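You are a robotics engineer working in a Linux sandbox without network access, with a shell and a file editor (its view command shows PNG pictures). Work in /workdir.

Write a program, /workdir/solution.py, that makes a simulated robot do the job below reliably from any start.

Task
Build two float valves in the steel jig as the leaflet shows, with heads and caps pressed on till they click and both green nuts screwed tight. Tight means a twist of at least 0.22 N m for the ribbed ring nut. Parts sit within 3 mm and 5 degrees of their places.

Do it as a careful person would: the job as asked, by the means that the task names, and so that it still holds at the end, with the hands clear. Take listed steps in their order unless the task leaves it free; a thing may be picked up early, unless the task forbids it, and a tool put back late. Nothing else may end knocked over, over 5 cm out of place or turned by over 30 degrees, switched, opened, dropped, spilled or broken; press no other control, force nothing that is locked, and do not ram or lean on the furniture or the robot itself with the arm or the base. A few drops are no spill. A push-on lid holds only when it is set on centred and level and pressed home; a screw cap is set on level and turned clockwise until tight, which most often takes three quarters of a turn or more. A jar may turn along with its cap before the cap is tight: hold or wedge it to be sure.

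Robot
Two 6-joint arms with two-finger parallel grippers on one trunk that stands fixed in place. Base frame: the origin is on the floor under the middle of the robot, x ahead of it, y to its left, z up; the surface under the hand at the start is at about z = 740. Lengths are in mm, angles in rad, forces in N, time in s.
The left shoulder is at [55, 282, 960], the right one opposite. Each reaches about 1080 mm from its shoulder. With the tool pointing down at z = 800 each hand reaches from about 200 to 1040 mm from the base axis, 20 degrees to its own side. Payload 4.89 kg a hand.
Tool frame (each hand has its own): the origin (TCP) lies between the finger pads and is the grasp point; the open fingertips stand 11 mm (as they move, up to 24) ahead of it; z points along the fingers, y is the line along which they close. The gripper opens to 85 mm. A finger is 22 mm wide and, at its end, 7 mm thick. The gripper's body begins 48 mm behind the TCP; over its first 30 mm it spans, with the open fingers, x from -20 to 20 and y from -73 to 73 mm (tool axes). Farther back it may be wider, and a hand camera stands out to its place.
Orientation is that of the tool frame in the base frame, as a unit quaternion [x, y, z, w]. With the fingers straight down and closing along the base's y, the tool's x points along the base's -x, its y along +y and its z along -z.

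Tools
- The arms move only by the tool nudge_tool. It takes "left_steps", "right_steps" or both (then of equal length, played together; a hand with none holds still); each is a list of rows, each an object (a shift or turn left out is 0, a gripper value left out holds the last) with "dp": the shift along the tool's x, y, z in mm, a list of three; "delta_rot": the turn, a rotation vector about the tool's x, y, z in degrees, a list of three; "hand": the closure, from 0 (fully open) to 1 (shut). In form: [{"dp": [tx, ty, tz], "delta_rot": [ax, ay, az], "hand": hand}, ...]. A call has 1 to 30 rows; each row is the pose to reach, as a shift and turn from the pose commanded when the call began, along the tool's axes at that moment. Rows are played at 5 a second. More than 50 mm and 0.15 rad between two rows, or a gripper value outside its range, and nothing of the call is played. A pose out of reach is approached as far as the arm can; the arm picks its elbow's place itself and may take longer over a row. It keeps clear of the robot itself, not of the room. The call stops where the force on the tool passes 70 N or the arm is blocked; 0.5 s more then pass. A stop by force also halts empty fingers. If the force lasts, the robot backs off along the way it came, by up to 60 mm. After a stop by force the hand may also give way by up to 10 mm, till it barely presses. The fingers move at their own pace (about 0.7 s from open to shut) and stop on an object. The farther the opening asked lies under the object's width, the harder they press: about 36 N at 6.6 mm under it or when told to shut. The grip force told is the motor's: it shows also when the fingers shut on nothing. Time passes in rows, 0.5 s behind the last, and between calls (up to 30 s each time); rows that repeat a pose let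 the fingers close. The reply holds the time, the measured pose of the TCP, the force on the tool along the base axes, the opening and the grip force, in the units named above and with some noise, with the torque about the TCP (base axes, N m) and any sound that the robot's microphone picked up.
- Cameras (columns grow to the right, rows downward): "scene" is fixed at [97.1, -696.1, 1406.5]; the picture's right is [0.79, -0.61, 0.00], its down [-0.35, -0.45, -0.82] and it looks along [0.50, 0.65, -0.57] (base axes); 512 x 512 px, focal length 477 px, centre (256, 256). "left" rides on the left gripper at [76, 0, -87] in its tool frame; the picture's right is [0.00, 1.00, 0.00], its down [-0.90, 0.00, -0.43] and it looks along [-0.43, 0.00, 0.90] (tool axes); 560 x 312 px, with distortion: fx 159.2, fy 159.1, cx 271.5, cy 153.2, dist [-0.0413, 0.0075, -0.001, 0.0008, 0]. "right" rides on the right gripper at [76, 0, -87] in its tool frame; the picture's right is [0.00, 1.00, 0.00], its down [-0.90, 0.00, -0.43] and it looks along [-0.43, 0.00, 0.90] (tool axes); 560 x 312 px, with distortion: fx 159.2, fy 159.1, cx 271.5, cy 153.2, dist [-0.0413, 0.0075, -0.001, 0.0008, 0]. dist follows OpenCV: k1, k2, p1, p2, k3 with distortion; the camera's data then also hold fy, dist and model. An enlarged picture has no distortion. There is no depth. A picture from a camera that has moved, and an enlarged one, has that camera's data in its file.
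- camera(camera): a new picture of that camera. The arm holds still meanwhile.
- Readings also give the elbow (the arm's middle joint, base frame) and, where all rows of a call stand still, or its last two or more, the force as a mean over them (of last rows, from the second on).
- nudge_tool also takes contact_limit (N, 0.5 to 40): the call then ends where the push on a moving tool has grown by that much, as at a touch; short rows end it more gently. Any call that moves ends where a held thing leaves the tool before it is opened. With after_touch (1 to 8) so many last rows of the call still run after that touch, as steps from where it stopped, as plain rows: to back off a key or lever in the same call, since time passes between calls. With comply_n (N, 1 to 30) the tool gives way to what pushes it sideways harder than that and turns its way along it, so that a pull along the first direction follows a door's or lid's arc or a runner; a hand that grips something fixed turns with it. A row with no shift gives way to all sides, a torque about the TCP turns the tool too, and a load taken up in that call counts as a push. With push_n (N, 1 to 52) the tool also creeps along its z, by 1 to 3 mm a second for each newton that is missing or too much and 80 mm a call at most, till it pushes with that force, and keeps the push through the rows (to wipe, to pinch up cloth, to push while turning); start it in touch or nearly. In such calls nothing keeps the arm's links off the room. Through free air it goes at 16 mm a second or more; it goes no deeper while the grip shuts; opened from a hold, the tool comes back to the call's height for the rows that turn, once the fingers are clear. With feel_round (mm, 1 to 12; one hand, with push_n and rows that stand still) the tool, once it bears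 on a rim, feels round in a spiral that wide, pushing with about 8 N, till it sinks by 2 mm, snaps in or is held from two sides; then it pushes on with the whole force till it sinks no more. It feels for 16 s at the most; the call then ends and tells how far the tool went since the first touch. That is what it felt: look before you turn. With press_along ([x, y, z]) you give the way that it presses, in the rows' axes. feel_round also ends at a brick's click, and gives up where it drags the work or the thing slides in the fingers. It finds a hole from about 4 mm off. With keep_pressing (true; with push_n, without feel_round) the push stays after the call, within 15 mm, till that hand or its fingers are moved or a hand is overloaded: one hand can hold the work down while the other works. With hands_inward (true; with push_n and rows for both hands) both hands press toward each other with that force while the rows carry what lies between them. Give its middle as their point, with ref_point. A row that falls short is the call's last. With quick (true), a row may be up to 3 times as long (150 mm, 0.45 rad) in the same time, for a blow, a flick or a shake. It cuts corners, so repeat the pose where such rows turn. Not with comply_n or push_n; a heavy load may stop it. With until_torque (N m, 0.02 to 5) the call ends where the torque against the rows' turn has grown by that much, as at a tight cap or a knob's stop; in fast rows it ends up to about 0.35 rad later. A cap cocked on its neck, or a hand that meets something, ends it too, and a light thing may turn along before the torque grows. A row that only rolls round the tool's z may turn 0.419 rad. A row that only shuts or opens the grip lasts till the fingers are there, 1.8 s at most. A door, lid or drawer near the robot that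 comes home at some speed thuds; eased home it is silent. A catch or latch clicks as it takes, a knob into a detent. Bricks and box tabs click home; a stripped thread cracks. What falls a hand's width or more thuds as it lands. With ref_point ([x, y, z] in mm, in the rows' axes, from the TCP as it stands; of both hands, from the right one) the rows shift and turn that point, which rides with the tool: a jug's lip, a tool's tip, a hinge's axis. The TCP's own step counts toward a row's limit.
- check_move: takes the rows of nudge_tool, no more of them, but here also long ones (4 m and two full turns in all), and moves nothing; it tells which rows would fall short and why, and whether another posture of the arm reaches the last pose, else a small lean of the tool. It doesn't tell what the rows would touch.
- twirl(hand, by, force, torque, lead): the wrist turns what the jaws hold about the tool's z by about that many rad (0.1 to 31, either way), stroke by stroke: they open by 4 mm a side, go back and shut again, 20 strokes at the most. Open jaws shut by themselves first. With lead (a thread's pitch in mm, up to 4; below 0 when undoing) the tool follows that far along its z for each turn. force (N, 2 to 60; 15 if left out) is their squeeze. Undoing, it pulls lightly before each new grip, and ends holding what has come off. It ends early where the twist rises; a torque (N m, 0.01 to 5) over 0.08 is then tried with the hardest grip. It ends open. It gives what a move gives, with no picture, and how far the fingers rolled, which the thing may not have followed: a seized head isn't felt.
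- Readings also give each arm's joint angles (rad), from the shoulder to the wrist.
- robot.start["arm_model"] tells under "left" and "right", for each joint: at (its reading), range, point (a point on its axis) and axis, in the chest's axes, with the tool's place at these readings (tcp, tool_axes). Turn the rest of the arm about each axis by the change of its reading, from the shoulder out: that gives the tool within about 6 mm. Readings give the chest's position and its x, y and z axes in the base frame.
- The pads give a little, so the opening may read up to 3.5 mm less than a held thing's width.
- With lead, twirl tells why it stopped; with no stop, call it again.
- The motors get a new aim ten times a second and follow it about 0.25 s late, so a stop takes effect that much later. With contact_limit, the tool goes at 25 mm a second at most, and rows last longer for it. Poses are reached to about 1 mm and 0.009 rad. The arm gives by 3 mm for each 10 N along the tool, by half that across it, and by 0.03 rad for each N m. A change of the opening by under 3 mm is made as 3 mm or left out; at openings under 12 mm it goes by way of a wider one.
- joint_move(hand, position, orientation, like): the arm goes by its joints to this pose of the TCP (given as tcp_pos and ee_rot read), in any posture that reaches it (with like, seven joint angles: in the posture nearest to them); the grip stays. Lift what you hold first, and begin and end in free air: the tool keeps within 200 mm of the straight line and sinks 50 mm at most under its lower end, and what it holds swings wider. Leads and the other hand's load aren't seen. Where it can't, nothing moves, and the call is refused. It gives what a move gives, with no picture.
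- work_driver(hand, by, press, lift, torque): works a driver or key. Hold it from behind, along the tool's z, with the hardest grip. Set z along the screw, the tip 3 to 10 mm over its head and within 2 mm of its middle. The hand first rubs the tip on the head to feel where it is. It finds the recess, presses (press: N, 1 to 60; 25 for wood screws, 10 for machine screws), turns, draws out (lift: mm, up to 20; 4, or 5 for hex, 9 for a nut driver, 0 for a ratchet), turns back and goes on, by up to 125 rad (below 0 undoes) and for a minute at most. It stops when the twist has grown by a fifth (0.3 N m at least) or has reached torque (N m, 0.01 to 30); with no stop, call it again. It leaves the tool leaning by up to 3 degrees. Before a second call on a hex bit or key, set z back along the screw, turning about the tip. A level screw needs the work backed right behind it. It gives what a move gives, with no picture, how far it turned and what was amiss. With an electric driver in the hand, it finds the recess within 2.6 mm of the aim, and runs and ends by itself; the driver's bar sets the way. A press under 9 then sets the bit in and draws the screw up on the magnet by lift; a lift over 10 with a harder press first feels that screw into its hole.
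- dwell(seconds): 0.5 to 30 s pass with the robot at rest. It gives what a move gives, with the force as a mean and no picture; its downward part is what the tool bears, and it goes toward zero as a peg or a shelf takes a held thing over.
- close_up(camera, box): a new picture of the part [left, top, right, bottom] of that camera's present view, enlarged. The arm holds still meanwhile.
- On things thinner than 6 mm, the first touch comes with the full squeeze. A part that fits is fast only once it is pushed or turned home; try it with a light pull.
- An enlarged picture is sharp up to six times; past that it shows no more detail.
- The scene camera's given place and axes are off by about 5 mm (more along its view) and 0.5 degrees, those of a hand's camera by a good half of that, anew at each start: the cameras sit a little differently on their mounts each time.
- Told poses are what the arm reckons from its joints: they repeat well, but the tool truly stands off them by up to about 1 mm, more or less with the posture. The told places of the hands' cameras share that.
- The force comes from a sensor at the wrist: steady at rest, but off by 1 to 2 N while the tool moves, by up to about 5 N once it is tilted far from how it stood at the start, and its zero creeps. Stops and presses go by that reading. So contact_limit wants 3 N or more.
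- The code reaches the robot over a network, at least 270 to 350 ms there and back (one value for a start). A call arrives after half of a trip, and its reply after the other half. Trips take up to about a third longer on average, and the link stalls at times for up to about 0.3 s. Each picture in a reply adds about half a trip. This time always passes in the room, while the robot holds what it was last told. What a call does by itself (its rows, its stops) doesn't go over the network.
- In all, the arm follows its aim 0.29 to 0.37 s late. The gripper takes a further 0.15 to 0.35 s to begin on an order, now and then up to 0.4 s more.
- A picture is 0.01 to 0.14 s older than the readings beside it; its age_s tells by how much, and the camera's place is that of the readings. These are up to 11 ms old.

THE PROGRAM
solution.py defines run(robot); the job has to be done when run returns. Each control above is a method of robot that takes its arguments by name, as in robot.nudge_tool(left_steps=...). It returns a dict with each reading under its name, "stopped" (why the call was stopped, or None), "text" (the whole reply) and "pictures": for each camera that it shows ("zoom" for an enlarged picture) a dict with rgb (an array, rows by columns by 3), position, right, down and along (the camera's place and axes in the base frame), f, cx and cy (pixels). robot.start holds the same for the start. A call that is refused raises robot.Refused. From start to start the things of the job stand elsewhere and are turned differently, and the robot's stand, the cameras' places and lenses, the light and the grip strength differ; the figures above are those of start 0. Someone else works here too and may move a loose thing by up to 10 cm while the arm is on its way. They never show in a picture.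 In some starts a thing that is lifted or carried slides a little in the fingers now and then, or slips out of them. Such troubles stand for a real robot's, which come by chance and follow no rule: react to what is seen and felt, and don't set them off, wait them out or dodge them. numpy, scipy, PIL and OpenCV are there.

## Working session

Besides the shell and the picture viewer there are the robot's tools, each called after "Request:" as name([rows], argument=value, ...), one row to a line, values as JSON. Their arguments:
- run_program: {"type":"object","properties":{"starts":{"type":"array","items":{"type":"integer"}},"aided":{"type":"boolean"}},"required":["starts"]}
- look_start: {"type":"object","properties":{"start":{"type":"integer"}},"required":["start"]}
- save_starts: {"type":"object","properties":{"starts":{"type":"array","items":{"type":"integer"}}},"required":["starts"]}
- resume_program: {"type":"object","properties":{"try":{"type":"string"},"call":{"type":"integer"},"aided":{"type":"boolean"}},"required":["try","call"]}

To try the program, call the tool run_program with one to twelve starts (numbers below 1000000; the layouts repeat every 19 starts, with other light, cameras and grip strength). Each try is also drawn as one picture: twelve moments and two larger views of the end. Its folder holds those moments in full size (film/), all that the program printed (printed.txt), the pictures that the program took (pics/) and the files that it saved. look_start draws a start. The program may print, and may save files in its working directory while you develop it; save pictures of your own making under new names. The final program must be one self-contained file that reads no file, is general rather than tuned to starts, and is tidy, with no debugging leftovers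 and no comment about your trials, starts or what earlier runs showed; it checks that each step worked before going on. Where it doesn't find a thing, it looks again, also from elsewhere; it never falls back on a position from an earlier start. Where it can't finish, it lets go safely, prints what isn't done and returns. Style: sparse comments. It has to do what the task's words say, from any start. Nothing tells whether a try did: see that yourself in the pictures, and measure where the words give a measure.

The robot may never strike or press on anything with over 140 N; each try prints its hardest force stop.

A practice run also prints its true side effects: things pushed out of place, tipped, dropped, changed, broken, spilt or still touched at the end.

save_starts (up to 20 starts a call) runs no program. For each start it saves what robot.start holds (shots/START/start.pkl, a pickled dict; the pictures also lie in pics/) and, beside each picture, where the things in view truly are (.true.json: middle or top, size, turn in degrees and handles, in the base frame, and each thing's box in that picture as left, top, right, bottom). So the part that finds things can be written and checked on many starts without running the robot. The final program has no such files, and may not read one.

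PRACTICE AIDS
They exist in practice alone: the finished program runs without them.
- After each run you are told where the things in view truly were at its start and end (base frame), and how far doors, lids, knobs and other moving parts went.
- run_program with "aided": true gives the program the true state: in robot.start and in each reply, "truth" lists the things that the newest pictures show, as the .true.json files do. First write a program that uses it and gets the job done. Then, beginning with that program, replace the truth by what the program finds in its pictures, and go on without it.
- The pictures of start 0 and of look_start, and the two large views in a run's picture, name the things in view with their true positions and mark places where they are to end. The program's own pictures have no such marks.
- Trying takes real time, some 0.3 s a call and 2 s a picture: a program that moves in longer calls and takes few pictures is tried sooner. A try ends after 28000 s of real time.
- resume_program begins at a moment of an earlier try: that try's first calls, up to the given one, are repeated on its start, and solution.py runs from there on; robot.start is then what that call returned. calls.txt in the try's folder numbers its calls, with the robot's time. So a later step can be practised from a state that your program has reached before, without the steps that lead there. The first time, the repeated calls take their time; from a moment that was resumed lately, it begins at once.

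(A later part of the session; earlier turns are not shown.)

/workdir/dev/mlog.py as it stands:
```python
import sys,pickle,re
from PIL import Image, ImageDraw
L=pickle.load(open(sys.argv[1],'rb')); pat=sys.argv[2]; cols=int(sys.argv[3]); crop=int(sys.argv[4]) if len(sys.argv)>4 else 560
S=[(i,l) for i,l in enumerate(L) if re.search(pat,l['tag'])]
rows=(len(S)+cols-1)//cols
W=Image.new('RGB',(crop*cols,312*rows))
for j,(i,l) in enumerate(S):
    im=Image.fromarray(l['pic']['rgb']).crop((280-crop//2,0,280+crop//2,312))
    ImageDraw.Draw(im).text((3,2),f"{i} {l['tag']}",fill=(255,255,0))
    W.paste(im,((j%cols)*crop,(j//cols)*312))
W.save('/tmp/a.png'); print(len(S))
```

Request:
run_program(starts=[0,1,2,3], aided=true)

```text
start 0: the program ran to its end; ended at 46 s after 32 calls; force stops 0; side effects: none; picture: runs/011_start0/film.png
truly, at the start (base frame, mm): riser tube middle [718.0, 323.0, 833.0], turned -90.0 degrees; height collar middle [610.0, 253.0, 758.0], turned -67.0 degrees; float guard middle [718.0, 238.0, 764.0], turned -90.0 degrees; ring float middle [718.0, 150.0, 771.0], turned -90.0 degrees; inlet filter middle [507.0, 111.0, 768.0], turned 148.0 degrees; rubber diaphragm middle [562.0, 351.0, 753.0], turned -36.0 degrees; pilot insert middle [545.0, 266.0, 759.0], turned -90.0 degrees; riser tube middle [747.0, -244.0, 831.0], turned -41.0 degrees; height collar middle [648.0, -301.0, 758.0], turned -90.0 degrees; float guard middle [718.0, -312.0, 764.0], turned -90.0 degrees; ring float middle [750.0, -385.0, 771.0], turned 115.0 degrees; inlet filter middle [503.0, -280.0, 768.0], turned 92.0 degrees; rubber diaphragm middle [497.0, -219.0, 753.0], turned -171.0 degrees; pilot insert middle [545.0, -284.0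, 759.0], turned -90.0 degrees; spout head middle [630.0, 156.0, 772.0], turned -90.0 degrees; ribbed ring nut middle [630.0, 320.0, 754.0], turned -90.0 degrees
truly, at the end (base frame, mm): riser tube middle [718.0, 323.0, 833.0], turned -90.0 degrees; height collar middle [610.0, 253.0, 758.0], turned -67.0 degrees; float guard middle [718.0, 238.0, 764.0], turned -90.0 degrees; ring float middle [718.0, 150.0, 771.0], turned -90.0 degrees; inlet filter middle [507.0, 111.0, 768.0], turned 148.0 degrees; rubber diaphragm middle [562.0, 351.0, 753.0], turned -36.0 degrees; pilot insert middle [545.0, 266.0, 759.0], turned -90.0 degrees; riser tube middle [747.0, -244.0, 831.0], turned -41.0 degrees; height collar middle [648.0, -301.0, 758.0], turned -90.0 degrees; float guard middle [718.0, -312.0, 764.0], turned -90.0 degrees; ring float middle [750.0, -385.0, 771.0], turned 115.0 degrees; inlet filter middle [503.0, -280.0, 768.0], turned 92.0 degrees; rubber diaphragm middle [497.0, -219.0, 753.0], turned -171.0 degrees; pilot insert middle [545.0, -284.0, 759.0], turned -90.0 degrees; spout head middle [630.0, 156.0, 772.0], turned -90.0 degrees; ribbed ring nut middle [630.0, 320.0, 754.0], turned -90.0 degrees

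start 1: the program ran to its end; ended at 46 s after 32 calls; force stops 0; side effects: none; picture: runs/011_start1/film.png
truly, at the start (base frame, mm): riser tube middle [767.0, 437.0, 757.0], turned -179.0 degrees; height collar middle [646.0, 179.0, 758.0], turned 97.0 degrees; float guard middle [768.0, 188.0, 764.0], turned -90.0 degrees; ring float middle [766.0, 67.0, 771.0], turned -52.0 degrees; inlet filter middle [632.0, 64.0, 768.0], turned -6.0 degrees; rubber diaphragm middle [604.0, 355.0, 747.0], turned 160.0 degrees; pilot insert middle [595.0, 216.0, 759.0], turned -90.0 degrees; riser tube middle [778.0, -243.0, 831.0], turned 75.0 degrees; height collar middle [679.0, -355.0, 758.0], turned -92.0 degrees; float guard middle [796.0, -338.0, 764.0], turned 6.0 degrees; ring float middle [790.0, -472.0, 771.0], turned 101.0 degrees; inlet filter middle [669.0, -525.0, 748.0], turned 1.0 degrees; rubber diaphragm middle [607.0, -270.0, 759.0], turned -148.0 degrees; pilot insert middle [620.0, -329.0, 759.0], turned 75.0 degrees; spout head middle [680.0, 106.0, 772.0], turned -90.0 degrees; ribbed ring nut middle [656.0, 284.0, 754.0], turned 132.0 degrees
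truly, at the end (base frame, mm): riser tube middle [767.0, 437.0, 757.0], turned -179.0 degrees; height collar middle [646.0, 179.0, 758.0], turned 97.0 degrees; float guard middle [768.0, 188.0, 764.0], turned -90.0 degrees; ring float middle [766.0, 67.0, 771.0], turned -52.0 degrees; inlet filter middle [632.0, 64.0, 768.0], turned -6.0 degrees; rubber diaphragm middle [604.0, 355.0, 747.0], turned 160.0 degrees; pilot insert middle [595.0, 216.0, 759.0], turned -90.0 degrees; riser tube middle [778.0, -243.0, 831.0], turned 75.0 degrees; height collar middle [679.0, -355.0, 758.0], turned -92.0 degrees; float guard middle [796.0, -338.0, 764.0], turned 6.0 degrees; ring float middle [790.0, -472.0, 771.0], turned 101.0 degrees; inlet filter middle [669.0, -525.0, 748.0], turned 1.0 degrees; rubber diaphragm middle [607.0, -270.0, 759.0], turned -148.0 degrees; pilot insert middle [620.0, -329.0, 759.0], turned 75.0 degrees; spout head middle [680.0, 106.0, 772.0], turned -90.0 degrees; ribbed ring nut middle [656.0, 284.0, 754.0], turned 132.0 degrees

start 2: the program ran to its end; ended at 47 s after 32 calls; force stops 0; side effects: none; picture: runs/011_start2/film.png
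truly, at the start (base frame, mm): riser tube middle [891.0, 341.0, 757.0], turned 89.0 degrees; height collar middle [656.0, 221.0, 758.0], turned 166.0 degrees; float guard middle [718.0, 238.0, 764.0], turned -90.0 degrees; ring float middle [718.0, 150.0, 771.0], turned -90.0 degrees; inlet filter middle [571.0, 158.0, 768.0], turned -22.0 degrees; rubber diaphragm middle [520.0, 343.0, 753.0], turned 101.0 degrees; pilot insert middle [545.0, 266.0, 759.0], turned -90.0 degrees; riser tube middle [750.0, -242.0, 831.0], turned 19.0 degrees; height collar middle [603.0, -314.0, 758.0], turned 19.0 degrees; float guard middle [718.0, -312.0, 764.0], turned -90.0 degrees; ring float middle [735.0, -422.0, 771.0], turned 162.0 degrees; inlet filter middle [461.0, -335.0, 748.0], turned 109.0 degrees; rubber diaphragm middle [489.0, -224.0, 751.0], turned 89.0 degrees; pilot insert middle [577.0, -392.0, 759.0], turned -1.0 degrees; spout head middle [642.0, 361.0, 762.0], turned 116.0 degrees; ribbed ring nut middle [508.0, 103.0, 752.0], turned -178.0 degrees
truly, at the end (base frame, mm): riser tube middle [891.0, 341.0, 757.0], turned 89.0 degrees; height collar middle [656.0, 221.0, 758.0], turned 166.0 degrees; float guard middle [718.0, 238.0, 764.0], turned -90.0 degrees; ring float middle [718.0, 150.0, 771.0], turned -90.0 degrees; inlet filter middle [571.0, 158.0, 768.0], turned -22.0 degrees; rubber diaphragm middle [520.0, 343.0, 753.0], turned 101.0 degrees; pilot insert middle [545.0, 266.0, 759.0], turned -90.0 degrees; riser tube middle [750.0, -242.0, 831.0], turned 19.0 degrees; height collar middle [603.0, -314.0, 758.0], turned 19.0 degrees; float guard middle [718.0, -312.0, 764.0], turned -90.0 degrees; ring float middle [735.0, -422.0, 771.0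], turned 162.0 degrees; inlet filter middle [461.0, -335.0, 748.0], turned 109.0 degrees; rubber diaphragm middle [489.0, -224.0, 751.0], turned 89.0 degrees; pilot insert middle [577.0, -392.0, 759.0], turned -1.0 degrees; spout head middle [642.0, 361.0, 762.0], turned 116.0 degrees; ribbed ring nut middle [508.0, 103.0, 752.0], turned -178.0 degrees

start 3: the program ran to its end; ended at 46 s after 32 calls; force stops 0; side effects: none; picture: runs/011_start3/film.png
truly, at the start (base frame, mm): riser tube middle [718.0, 323.0, 833.0], turned -90.0 degrees; height collar middle [630.0, 240.0, 758.0], turned -90.0 degrees; float guard middle [718.0, 238.0, 764.0], turned -90.0 degrees; ring float middle [739.0, 154.0, 771.0], turned 83.0 degrees; inlet filter middle [543.0, 115.0, 768.0], turned -116.0 degrees; rubber diaphragm middle [468.0, 307.0, 747.0], turned 93.0 degrees; pilot insert middle [545.0, 266.0, 759.0], turned -90.0 degrees; riser tube middle [817.0, -219.0, 809.0], turned 88.0 degrees; height collar middle [630.0, -310.0, 758.0], turned -90.0 degrees; float guard middle [751.0, -305.0, 764.0], turned -111.0 degrees; ring float middle [718.0, -400.0, 771.0], turned -90.0 degrees; inlet filter middle [531.0, -431.0, 768.0], turned 162.0 degrees; rubber diaphragm middle [531.0, -200.0, 756.0], turned 90.0 degrees; pilot insert middle [545.0, -284.0, 759.0], turned -90.0 degrees; spout head middle [619.0, 108.0, 762.0], turned -99.0 degrees; ribbed ring nut middle [649.0, 345.0, 754.0], turned 166.0 degrees
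truly, at the end (base frame, mm): riser tube middle [718.0, 323.0, 833.0], turned -90.0 degrees; height collar middle [630.0, 240.0, 758.0], turned -90.0 degrees; float guard middle [718.0, 238.0, 764.0], turned -90.0 degrees; ring float middle [739.0, 154.0, 771.0], turned 83.0 degrees; inlet filter middle [543.0, 115.0, 768.0], turned -116.0 degrees; rubber diaphragm middle [468.0, 307.0, 747.0], turned 93.0 degrees; pilot insert middle [545.0, 266.0, 759.0], turned -90.0 degrees; riser tube middle [817.0, -219.0, 809.0], turned 88.0 degrees; height collar middle [630.0, -310.0, 758.0], turned -90.0 degrees; float guard middle [751.0, -305.0, 764.0], turned -111.0 degrees; ring float middle [718.0, -400.0, 771.0], turned -90.0 degrees; inlet filter middle [531.0, -431.0, 768.0], turned 162.0 degrees; rubber diaphragm middle [531.0, -200.0, 756.0], turned 90.0 degrees; pilot insert middle [545.0, -284.0, 759.0], turned -90.0 degrees; spout head middle [619.0, 108.0, 762.0], turned -99.0 degrees; ribbed ring nut middle [649.0, 345.0, 754.0], turned 166.0 degrees
```

```bash
cd /workdir; ls runs; python3 dev/mlog.py $(ls -d runs/* | tail -1)/log.pkl . 3 560
```

```text
002_start7
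004_start14
005_start14
006_start14
007_start14
008_start14
009_start14
010_start14
011_start0
011_start1
011_start2
011_start3
14
```

View /tmp/a.png

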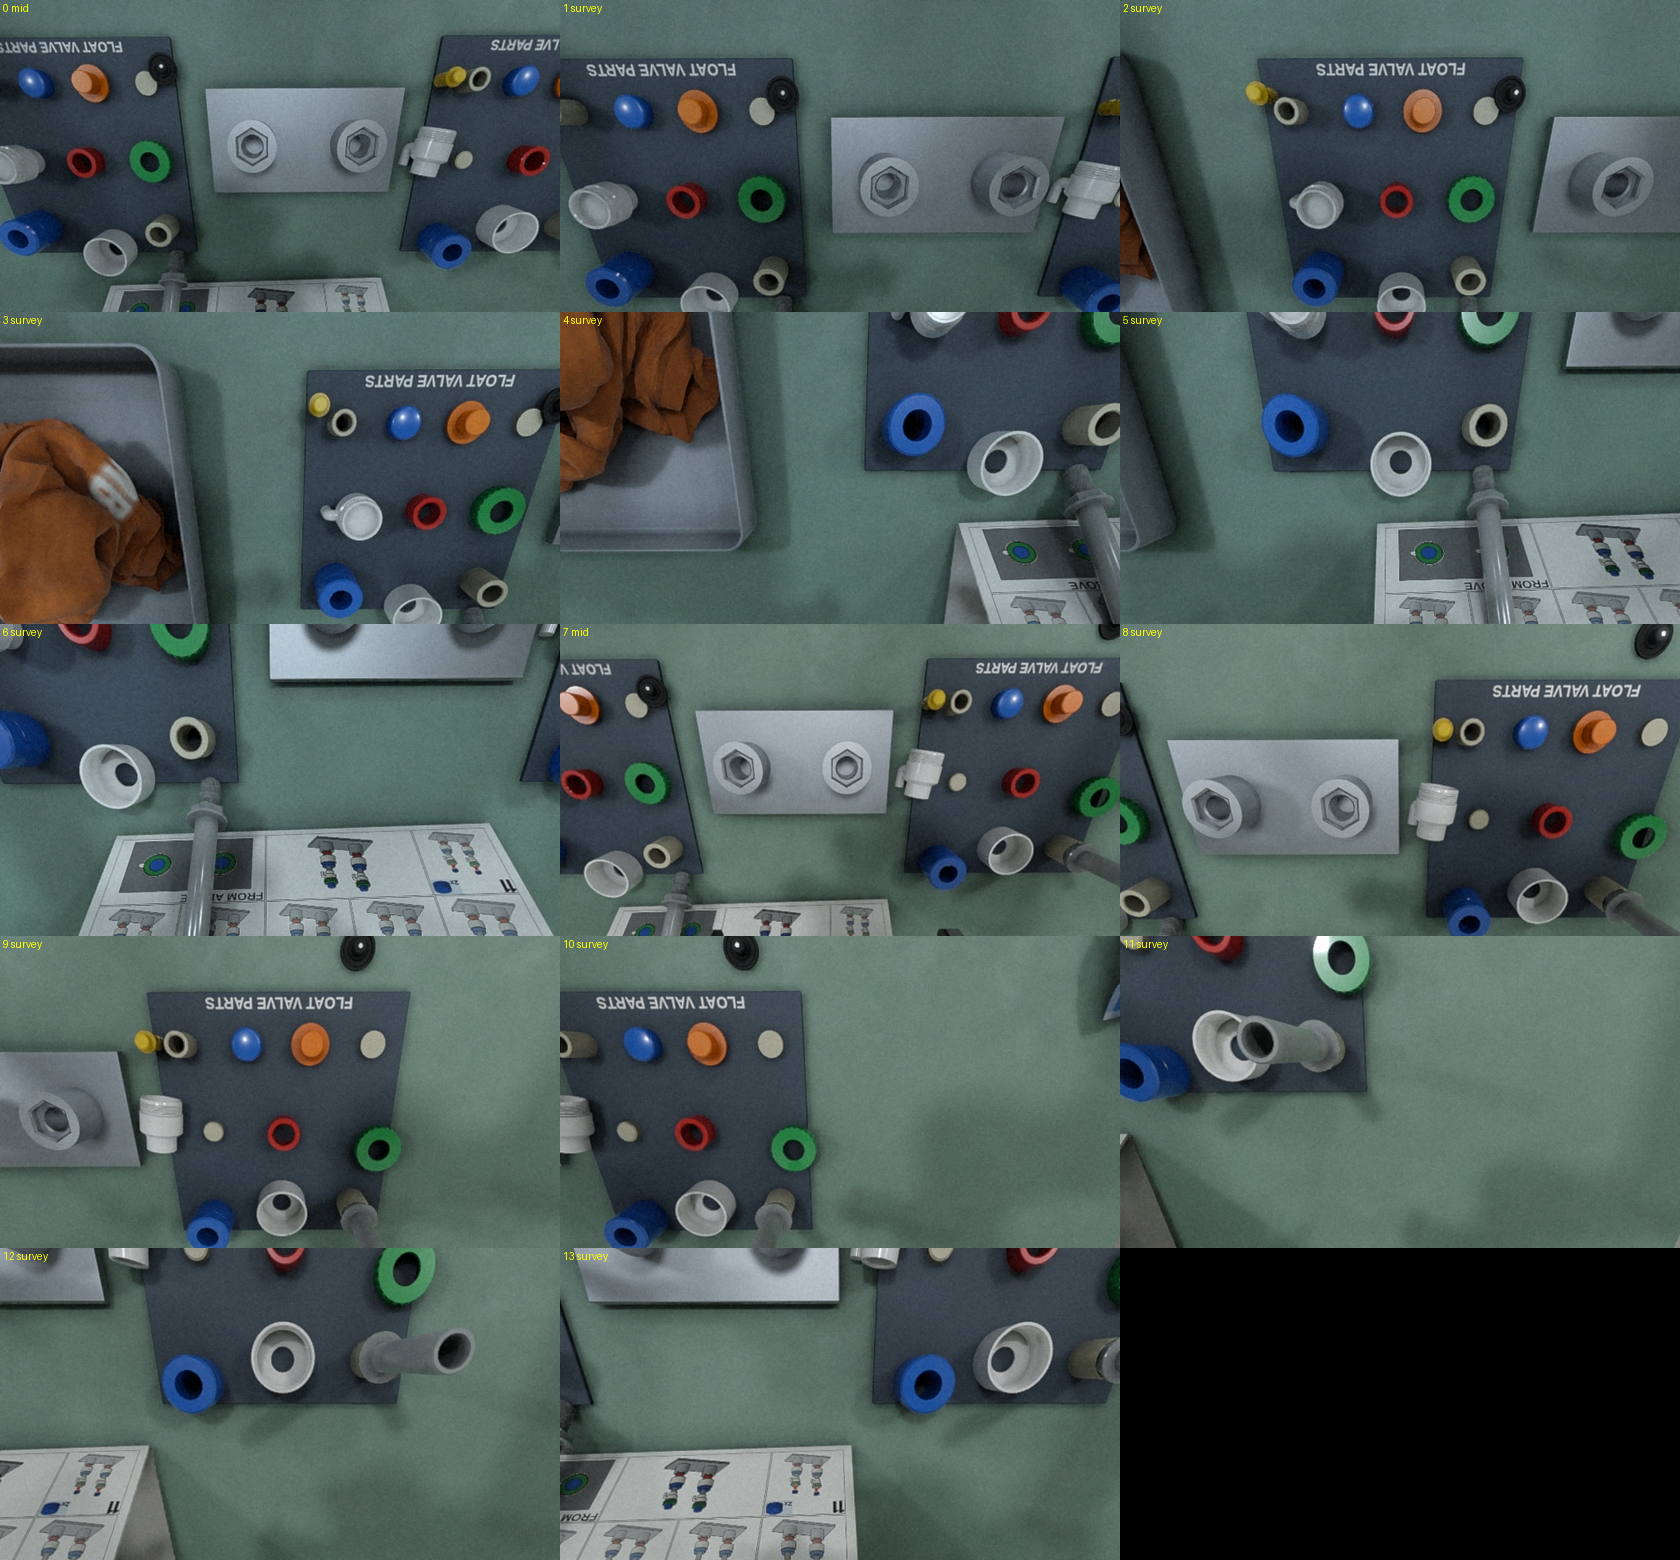

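Request:
run_program(starts=[4,5,6,7,8,9,10,11], aided=true)

```text
start 4: the program ran to its end; ended at 45 s after 32 calls; force stops 0; side effects: none; picture: runs/012_start4/film.png
truly, at the start (base frame, mm): riser tube middle [801.0, 319.0, 831.0], turned -23.0 degrees; height collar middle [680.0, 240.0, 758.0], turned -90.0 degrees; float guard middle [821.0, 228.0, 762.0], turned -148.0 degrees; ring float middle [806.0, 132.0, 771.0], turned 144.0 degrees; inlet filter middle [729.0, 132.0, 768.0], turned 1.0 degrees; rubber diaphragm middle [547.0, 333.0, 752.0], turned -78.0 degrees; pilot insert middle [595.0, 266.0, 759.0], turned -90.0 degrees; riser tube middle [801.0, -260.0, 831.0], turned -72.0 degrees; height collar middle [669.0, -334.0, 758.0], turned -173.0 degrees; float guard middle [752.0, -330.0, 764.0], turned 1.0 degrees; ring float middle [827.0, -349.0, 768.0], turned -85.0 degrees; inlet filter middle [540.0, -469.0, 748.0], turned 147.0 degrees; rubber diaphragm middle [595.0, -222.0, 759.0], turned -90.0 degrees; pilot insert middle [595.0, -284.0, 759.0], turned -90.0 degrees; spout head middle [680.0, 156.0, 772.0], turned -90.0 degrees; ribbed ring nut middle [680.0, 320.0, 754.0], turned -90.0 degrees
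truly, at the end (base frame, mm): riser tube middle [801.0, 319.0, 831.0], turned -23.0 degrees; height collar middle [680.0, 240.0, 758.0], turned -90.0 degrees; float guard middle [821.0, 228.0, 762.0], turned -148.0 degrees; ring float middle [806.0, 132.0, 771.0], turned 144.0 degrees; inlet filter middle [729.0, 132.0, 768.0], turned 1.0 degrees; rubber diaphragm middle [547.0, 333.0, 752.0], turned -78.0 degrees; pilot insert middle [595.0, 266.0, 759.0], turned -90.0 degrees; riser tube middle [801.0, -260.0, 831.0], turned -72.0 degrees; height collar middle [669.0, -334.0, 758.0], turned -173.0 degrees; float guard middle [752.0, -330.0, 764.0], turned 1.0 degrees; ring float middle [827.0, -349.0, 768.0], turned -85.0 degrees; inlet filter middle [540.0, -469.0, 748.0], turned 147.0 degrees; rubber diaphragm middle [595.0, -222.0, 759.0], turned -90.0 degrees; pilot insert middle [595.0, -284.0, 759.0], turned -90.0 degrees; spout head middle [680.0, 156.0, 772.0], turned -90.0 degrees; ribbed ring nut middle [680.0, 320.0, 754.0], turned -90.0 degrees

start 5: the program ran to its end; ended at 46 s after 32 calls; force stops 0; side effects: none; picture: runs/012_start5/film.png
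truly, at the start (base frame, mm): riser tube middle [800.0, 398.0, 831.0], turned -147.0 degrees; height collar middle [654.0, 301.0, 758.0], turned 104.0 degrees; float guard middle [768.0, 288.0, 764.0], turned -90.0 degrees; ring float middle [803.0, 192.0, 771.0], turned -72.0 degrees; inlet filter middle [522.0, 222.0, 748.0], turned -78.0 degrees; rubber diaphragm middle [590.0, 436.0, 747.0], turned 66.0 degrees; pilot insert middle [595.0, 316.0, 759.0], turned -90.0 degrees; riser tube middle [807.0, -174.0, 831.0], turned -3.0 degrees; height collar middle [681.0, -215.0, 758.0], turned 0.0 degrees; float guard middle [821.0, -267.0, 762.0], turned 37.0 degrees; ring float middle [802.0, -378.0, 771.0], turned 74.0 degrees; inlet filter middle [629.0, -416.0, 748.0], turned -176.0 degrees; rubber diaphragm middle [595.0, -172.0, 759.0], turned -90.0 degrees; pilot insert middle [595.0, -234.0, 759.0], turned -90.0 degrees; spout head middle [666.0, 151.0, 765.0], turned 90.0 degrees; ribbed ring nut middle [656.0, 380.0, 754.0], turned -16.0 degrees
truly, at the end (base frame, mm): riser tube middle [800.0, 398.0, 831.0], turned -147.0 degrees; height collar middle [654.0, 301.0, 758.0], turned 104.0 degrees; float guard middle [768.0, 288.0, 764.0], turned -90.0 degrees; ring float middle [803.0, 192.0, 771.0], turned -72.0 degrees; inlet filter middle [522.0, 222.0, 748.0], turned -78.0 degrees; rubber diaphragm middle [590.0, 436.0, 747.0], turned 66.0 degrees; pilot insert middle [595.0, 316.0, 759.0], turned -90.0 degrees; riser tube middle [807.0, -174.0, 831.0], turned -3.0 degrees; height collar middle [681.0, -215.0, 758.0], turned 0.0 degrees; float guard middle [821.0, -267.0, 762.0], turned 37.0 degrees; ring float middle [802.0, -378.0, 771.0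], turned 74.0 degrees; inlet filter middle [629.0, -416.0, 748.0], turned -176.0 degrees; rubber diaphragm middle [595.0, -172.0, 759.0], turned -90.0 degrees; pilot insert middle [595.0, -234.0, 759.0], turned -90.0 degrees; spout head middle [666.0, 151.0, 765.0], turned 90.0 degrees; ribbed ring nut middle [656.0, 380.0, 754.0], turned -16.0 degrees

start 6: the program ran to its end; ended at 47 s after 32 calls; force stops 0; side effects: none; picture: runs/012_start6/film.png
truly, at the start (base frame, mm): riser tube middle [760.0, 444.0, 757.0], turned 162.0 degrees; height collar middle [628.0, 203.0, 758.0], turned -120.0 degrees; float guard middle [718.0, 188.0, 764.0], turned -90.0 degrees; ring float middle [720.0, 72.0, 771.0], turned -118.0 degrees; inlet filter middle [491.0, 108.0, 762.0], turned -149.0 degrees; rubber diaphragm middle [491.0, 285.0, 751.0], turned 63.0 degrees; pilot insert middle [561.0, 237.0, 759.0], turned 134.0 degrees; riser tube middle [750.0, -284.0, 831.0], turned -84.0 degrees; height collar middle [630.0, -360.0, 758.0], turned -90.0 degrees; float guard middle [718.0, -362.0, 764.0], turned -90.0 degrees; ring float middle [702.0, -480.0, 771.0], turned 90.0 degrees; inlet filter middle [502.0, -400.0, 768.0], turned -127.0 degrees; rubber diaphragm middle [545.0, -272.0, 759.0], turned -90.0 degrees; pilot insert middle [545.0, -334.0, 759.0], turned -90.0 degrees; spout head middle [630.0, 106.0, 772.0], turned -90.0 degrees; ribbed ring nut middle [630.0, 270.0, 754.0], turned -90.0 degrees
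truly, at the end (base frame, mm): riser tube middle [760.0, 444.0, 757.0], turned 162.0 degrees; height collar middle [628.0, 203.0, 758.0], turned -120.0 degrees; float guard middle [718.0, 188.0, 764.0], turned -90.0 degrees; ring float middle [720.0, 72.0, 771.0], turned -118.0 degrees; inlet filter middle [491.0, 108.0, 762.0], turned -149.0 degrees; rubber diaphragm middle [491.0, 285.0, 751.0], turned 63.0 degrees; pilot insert middle [561.0, 237.0, 759.0], turned 134.0 degrees; riser tube middle [750.0, -284.0, 831.0], turned -84.0 degrees; height collar middle [630.0, -360.0, 758.0], turned -90.0 degrees; float guard middle [718.0, -362.0, 764.0], turned -90.0 degrees; ring float middle [702.0, -480.0, 771.0], turned 90.0 degrees; inlet filter middle [502.0, -400.0, 768.0], turned -127.0 degrees; rubber diaphragm middle [545.0, -272.0, 759.0], turned -90.0 degrees; pilot insert middle [545.0, -334.0, 759.0], turned -90.0 degrees; spout head middle [630.0, 106.0, 772.0], turned -90.0 degrees; ribbed ring nut middle [630.0, 270.0, 754.0], turned -90.0 degrees

start 7: the program ran to its end; ended at 48 s after 32 calls; force stops 0; side effects: none; picture: runs/012_start7/film.png
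truly, at the start (base frame, mm): riser tube middle [757.0, 292.0, 831.0], turned -19.0 degrees; height collar middle [630.0, 190.0, 758.0], turned -90.0 degrees; float guard middle [772.0, 193.0, 762.0], turned -59.0 degrees; ring float middle [705.0, 85.0, 771.0], turned -119.0 degrees; inlet filter middle [541.0, 21.0, 748.0], turned -15.0 degrees; rubber diaphragm middle [462.0, 279.0, 747.0], turned 7.0 degrees; pilot insert middle [545.0, 216.0, 759.0], turned -90.0 degrees; riser tube middle [709.0, -252.0, 831.0], turned -175.0 degrees; height collar middle [644.0, -354.0, 758.0], turned -92.0 degrees; float guard middle [716.0, -354.0, 764.0], turned -106.0 degrees; ring float middle [767.0, -494.0, 769.0], turned 17.0 degrees; inlet filter middle [491.0, -432.0, 762.0], turned 149.0 degrees; rubber diaphragm middle [560.0, -240.0, 756.0], turned 69.0 degrees; pilot insert middle [559.0, -326.0, 759.0], turned -92.0 degrees; spout head middle [630.0, 106.0, 772.0], turned -90.0 degrees; ribbed ring nut middle [616.0, 313.0, 754.0], turned -37.0 degrees
truly, at the end (base frame, mm): riser tube middle [757.0, 292.0, 831.0], turned -19.0 degrees; height collar middle [630.0, 190.0, 758.0], turned -90.0 degrees; float guard middle [772.0, 193.0, 762.0], turned -59.0 degrees; ring float middle [705.0, 85.0, 771.0], turned -119.0 degrees; inlet filter middle [541.0, 21.0, 748.0], turned -15.0 degrees; rubber diaphragm middle [462.0, 279.0, 747.0], turned 7.0 degrees; pilot insert middle [545.0, 216.0, 759.0], turned -90.0 degrees; riser tube middle [709.0, -252.0, 831.0], turned -175.0 degrees; height collar middle [644.0, -354.0, 758.0], turned -92.0 degrees; float guard middle [716.0, -354.0, 764.0], turned -106.0 degrees; ring float middle [767.0, -494.0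, 769.0], turned 17.0 degrees; inlet filter middle [491.0, -432.0, 762.0], turned 149.0 degrees; rubber diaphragm middle [560.0, -240.0, 756.0], turned 69.0 degrees; pilot insert middle [559.0, -326.0, 759.0], turned -92.0 degrees; spout head middle [630.0, 106.0, 772.0], turned -90.0 degrees; ribbed ring nut middle [616.0, 313.0, 754.0], turned -37.0 degrees

start 8: the program ran to its end; ended at 48 s after 32 calls; force stops 0; side effects: none; picture: runs/012_start8/film.png
truly, at the start (base frame, mm): riser tube middle [768.0, 326.0, 825.0], turned 33.0 degrees; height collar middle [680.0, 190.0, 758.0], turned -90.0 degrees; float guard middle [799.0, 188.0, 764.0], turned -56.0 degrees; ring float middle [808.0, 51.0, 769.0], turned 70.0 degrees; inlet filter middle [701.0, 35.0, 756.0], turned 174.0 degrees; rubber diaphragm middle [568.0, 350.0, 747.0], turned 160.0 degrees; pilot insert middle [595.0, 216.0, 759.0], turned -90.0 degrees; riser tube middle [729.0, -252.0, 831.0], turned 145.0 degrees; height collar middle [680.0, -360.0, 758.0], turned -90.0 degrees; float guard middle [771.0, -342.0, 764.0], turned 22.0 degrees; ring float middle [748.0, -446.0, 771.0], turned 165.0 degrees; inlet filter middle [556.0, -456.0, 768.0], turned -83.0 degrees; rubber diaphragm middle [566.0, -247.0, 753.0], turned 138.0 degrees; pilot insert middle [595.0, -334.0, 759.0], turned -90.0 degrees; spout head middle [680.0, 106.0, 772.0], turned -90.0 degrees; ribbed ring nut middle [672.0, 315.0, 753.0], turned -166.0 degrees
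truly, at the end (base frame, mm): riser tube middle [768.0, 326.0, 825.0], turned 33.0 degrees; height collar middle [680.0, 190.0, 758.0], turned -90.0 degrees; float guard middle [799.0, 188.0, 764.0], turned -56.0 degrees; ring float middle [808.0, 51.0, 769.0], turned 70.0 degrees; inlet filter middle [701.0, 35.0, 756.0], turned 174.0 degrees; rubber diaphragm middle [568.0, 350.0, 747.0], turned 160.0 degrees; pilot insert middle [595.0, 216.0, 759.0], turned -90.0 degrees; riser tube middle [729.0, -252.0, 831.0], turned 145.0 degrees; height collar middle [680.0, -360.0, 758.0], turned -90.0 degrees; float guard middle [771.0, -342.0, 764.0], turned 22.0 degrees; ring float middle [748.0, -446.0, 771.0], turned 165.0 degrees; inlet filter middle [556.0, -456.0, 768.0], turned -83.0 degrees; rubber diaphragm middle [566.0, -247.0, 753.0], turned 138.0 degrees; pilot insert middle [595.0, -334.0, 759.0], turned -90.0 degrees; spout head middle [680.0, 106.0, 772.0], turned -90.0 degrees; ribbed ring nut middle [672.0, 315.0, 753.0], turned -166.0 degrees

start 9: the program ran to its end; ended at 46 s after 32 calls; force stops 0; side effects: none; picture: runs/012_start9/film.png
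truly, at the start (base frame, mm): riser tube middle [827.0, 160.0, 757.0], turned -128.0 degrees; height collar middle [644.0, 196.0, 758.0], turned 103.0 degrees; float guard middle [723.0, 182.0, 764.0], turned -90.0 degrees; ring float middle [739.0, 66.0, 771.0], turned -133.0 degrees; inlet filter middle [564.0, 68.0, 768.0], turned -43.0 degrees; rubber diaphragm middle [506.0, 340.0, 747.0], turned 40.0 degrees; pilot insert middle [577.0, 209.0, 759.0], turned 173.0 degrees; riser tube middle [718.0, -277.0, 833.0], turned -90.0 degrees; height collar middle [600.0, -358.0, 758.0], turned -74.0 degrees; float guard middle [694.0, -370.0, 764.0], turned -171.0 degrees; ring float middle [775.0, -445.0, 769.0], turned -1.0 degrees; inlet filter middle [504.0, -451.0, 768.0], turned 11.0 degrees; rubber diaphragm middle [569.0, -278.0, 756.0], turned -158.0 degrees; pilot insert middle [545.0, -334.0, 759.0], turned -90.0 degrees; spout head middle [635.0, 100.0, 772.0], turned -90.0 degrees; ribbed ring nut middle [624.0, 309.0, 753.0], turned 59.0 degrees
truly, at the end (base frame, mm): riser tube middle [827.0, 160.0, 757.0], turned -128.0 degrees; height collar middle [644.0, 196.0, 758.0], turned 103.0 degrees; float guard middle [723.0, 182.0, 764.0], turned -90.0 degrees; ring float middle [739.0, 66.0, 771.0], turned -133.0 degrees; inlet filter middle [564.0, 68.0, 768.0], turned -43.0 degrees; rubber diaphragm middle [506.0, 340.0, 747.0], turned 40.0 degrees; pilot insert middle [577.0, 209.0, 759.0], turned 173.0 degrees; riser tube middle [718.0, -277.0, 833.0], turned -90.0 degrees; height collar middle [600.0, -358.0, 758.0], turned -74.0 degrees; float guard middle [694.0, -370.0, 764.0], turned -171.0 degrees; ring float middle [775.0, -445.0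, 769.0], turned -1.0 degrees; inlet filter middle [504.0, -451.0, 768.0], turned 11.0 degrees; rubber diaphragm middle [569.0, -278.0, 756.0], turned -158.0 degrees; pilot insert middle [545.0, -334.0, 759.0], turned -90.0 degrees; spout head middle [635.0, 100.0, 772.0], turned -90.0 degrees; ribbed ring nut middle [624.0, 309.0, 753.0], turned 59.0 degrees

start 10: the program ran to its end; ended at 47 s after 32 calls; force stops 0; side effects: none; picture: runs/012_start10/film.png
truly, at the start (base frame, mm): riser tube middle [891.0, 329.0, 757.0], turned -88.0 degrees; height collar middle [604.0, 226.0, 758.0], turned -132.0 degrees; float guard middle [718.0, 238.0, 764.0], turned -90.0 degrees; ring float middle [771.0, 152.0, 769.0], turned 93.0 degrees; inlet filter middle [653.0, 102.0, 762.0], turned -2.0 degrees; rubber diaphragm middle [544.0, 364.0, 752.0], turned 55.0 degrees; pilot insert middle [545.0, 266.0, 759.0], turned -90.0 degrees; riser tube middle [701.0, -199.0, 831.0], turned -49.0 degrees; height collar middle [630.0, -310.0, 758.0], turned -90.0 degrees; float guard middle [493.0, -394.0, 763.0], turned -104.0 degrees; ring float middle [771.0, -439.0, 769.0], turned 41.0 degrees; inlet filter middle [572.0, -399.0, 768.0], turned -90.0 degrees; rubber diaphragm middle [513.0, -195.0, 753.0], turned 103.0 degrees; pilot insert middle [545.0, -284.0, 759.0], turned -90.0 degrees; spout head middle [582.0, 114.0, 762.0], turned -107.0 degrees; ribbed ring nut middle [626.0, 341.0, 754.0], turned -124.0 degrees
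truly, at the end (base frame, mm): riser tube middle [891.0, 329.0, 757.0], turned -88.0 degrees; height collar middle [604.0, 226.0, 758.0], turned -132.0 degrees; float guard middle [718.0, 238.0, 764.0], turned -90.0 degrees; ring float middle [771.0, 152.0, 769.0], turned 93.0 degrees; inlet filter middle [653.0, 102.0, 762.0], turned -2.0 degrees; rubber diaphragm middle [544.0, 364.0, 752.0], turned 55.0 degrees; pilot insert middle [545.0, 266.0, 759.0], turned -90.0 degrees; riser tube middle [701.0, -199.0, 831.0], turned -49.0 degrees; height collar middle [630.0, -310.0, 758.0], turned -90.0 degrees; float guard middle [493.0, -394.0, 763.0], turned -104.0 degrees; ring float middle [771.0, -439.0, 769.0], turned 41.0 degrees; inlet filter middle [572.0, -399.0, 768.0], turned -90.0 degrees; rubber diaphragm middle [513.0, -195.0, 753.0], turned 103.0 degrees; pilot insert middle [545.0, -284.0, 759.0], turned -90.0 degrees; spout head middle [582.0, 114.0, 762.0], turned -107.0 degrees; ribbed ring nut middle [626.0, 341.0, 754.0], turned -124.0 degrees

start 11: the program ran to its end; ended at 48 s after 32 calls; force stops 0; side effects: none; picture: runs/012_start11/film.png
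truly, at the start (base frame, mm): riser tube middle [781.0, 371.0, 833.0], turned -91.0 degrees; height collar middle [706.0, 269.0, 758.0], turned 4.0 degrees; float guard middle [779.0, 286.0, 764.0], turned -91.0 degrees; ring float middle [775.0, 189.0, 771.0], turned 144.0 degrees; inlet filter middle [621.0, 201.0, 770.0], turned 43.0 degrees; rubber diaphragm middle [507.0, 293.0, 747.0], turned -167.0 degrees; pilot insert middle [607.0, 318.0, 759.0], turned -91.0 degrees; riser tube middle [940.0, -176.0, 757.0], turned -83.0 degrees; height collar middle [704.0, -252.0, 758.0], turned 20.0 degrees; float guard middle [786.0, -265.0, 764.0], turned -82.0 degrees; ring float middle [768.0, -350.0, 771.0], turned -90.0 degrees; inlet filter middle [574.0, -255.0, 768.0], turned -76.0 degrees; rubber diaphragm middle [608.0, -141.0, 753.0], turned -178.0 degrees; pilot insert middle [579.0, -205.0, 759.0], turned -163.0 degrees; spout head middle [689.0, 206.0, 772.0], turned -91.0 degrees; ribbed ring nut middle [679.0, 375.0, 754.0], turned 37.0 degrees
truly, at the end (base frame, mm): riser tube middle [781.0, 371.0, 833.0], turned -91.0 degrees; height collar middle [706.0, 269.0, 758.0], turned 4.0 degrees; float guard middle [779.0, 286.0, 764.0], turned -91.0 degrees; ring float middle [775.0, 189.0, 771.0], turned 144.0 degrees; inlet filter middle [621.0, 201.0, 770.0], turned 43.0 degrees; rubber diaphragm middle [507.0, 293.0, 747.0], turned -167.0 degrees; pilot insert middle [607.0, 318.0, 759.0], turned -91.0 degrees; riser tube middle [940.0, -176.0, 757.0], turned -83.0 degrees; height collar middle [704.0, -252.0, 758.0], turned 20.0 degrees; float guard middle [786.0, -265.0, 764.0], turned -82.0 degrees; ring float middle [768.0, -350.0,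 771.0], turned -90.0 degrees; inlet filter middle [574.0, -255.0, 768.0], turned -76.0 degrees; rubber diaphragm middle [608.0, -141.0, 753.0], turned -178.0 degrees; pilot insert middle [579.0, -205.0, 759.0], turned -163.0 degrees; spout head middle [689.0, 206.0, 772.0], turned -91.0 degrees; ribbed ring nut middle [679.0, 375.0, 754.0], turned 37.0 degrees
```

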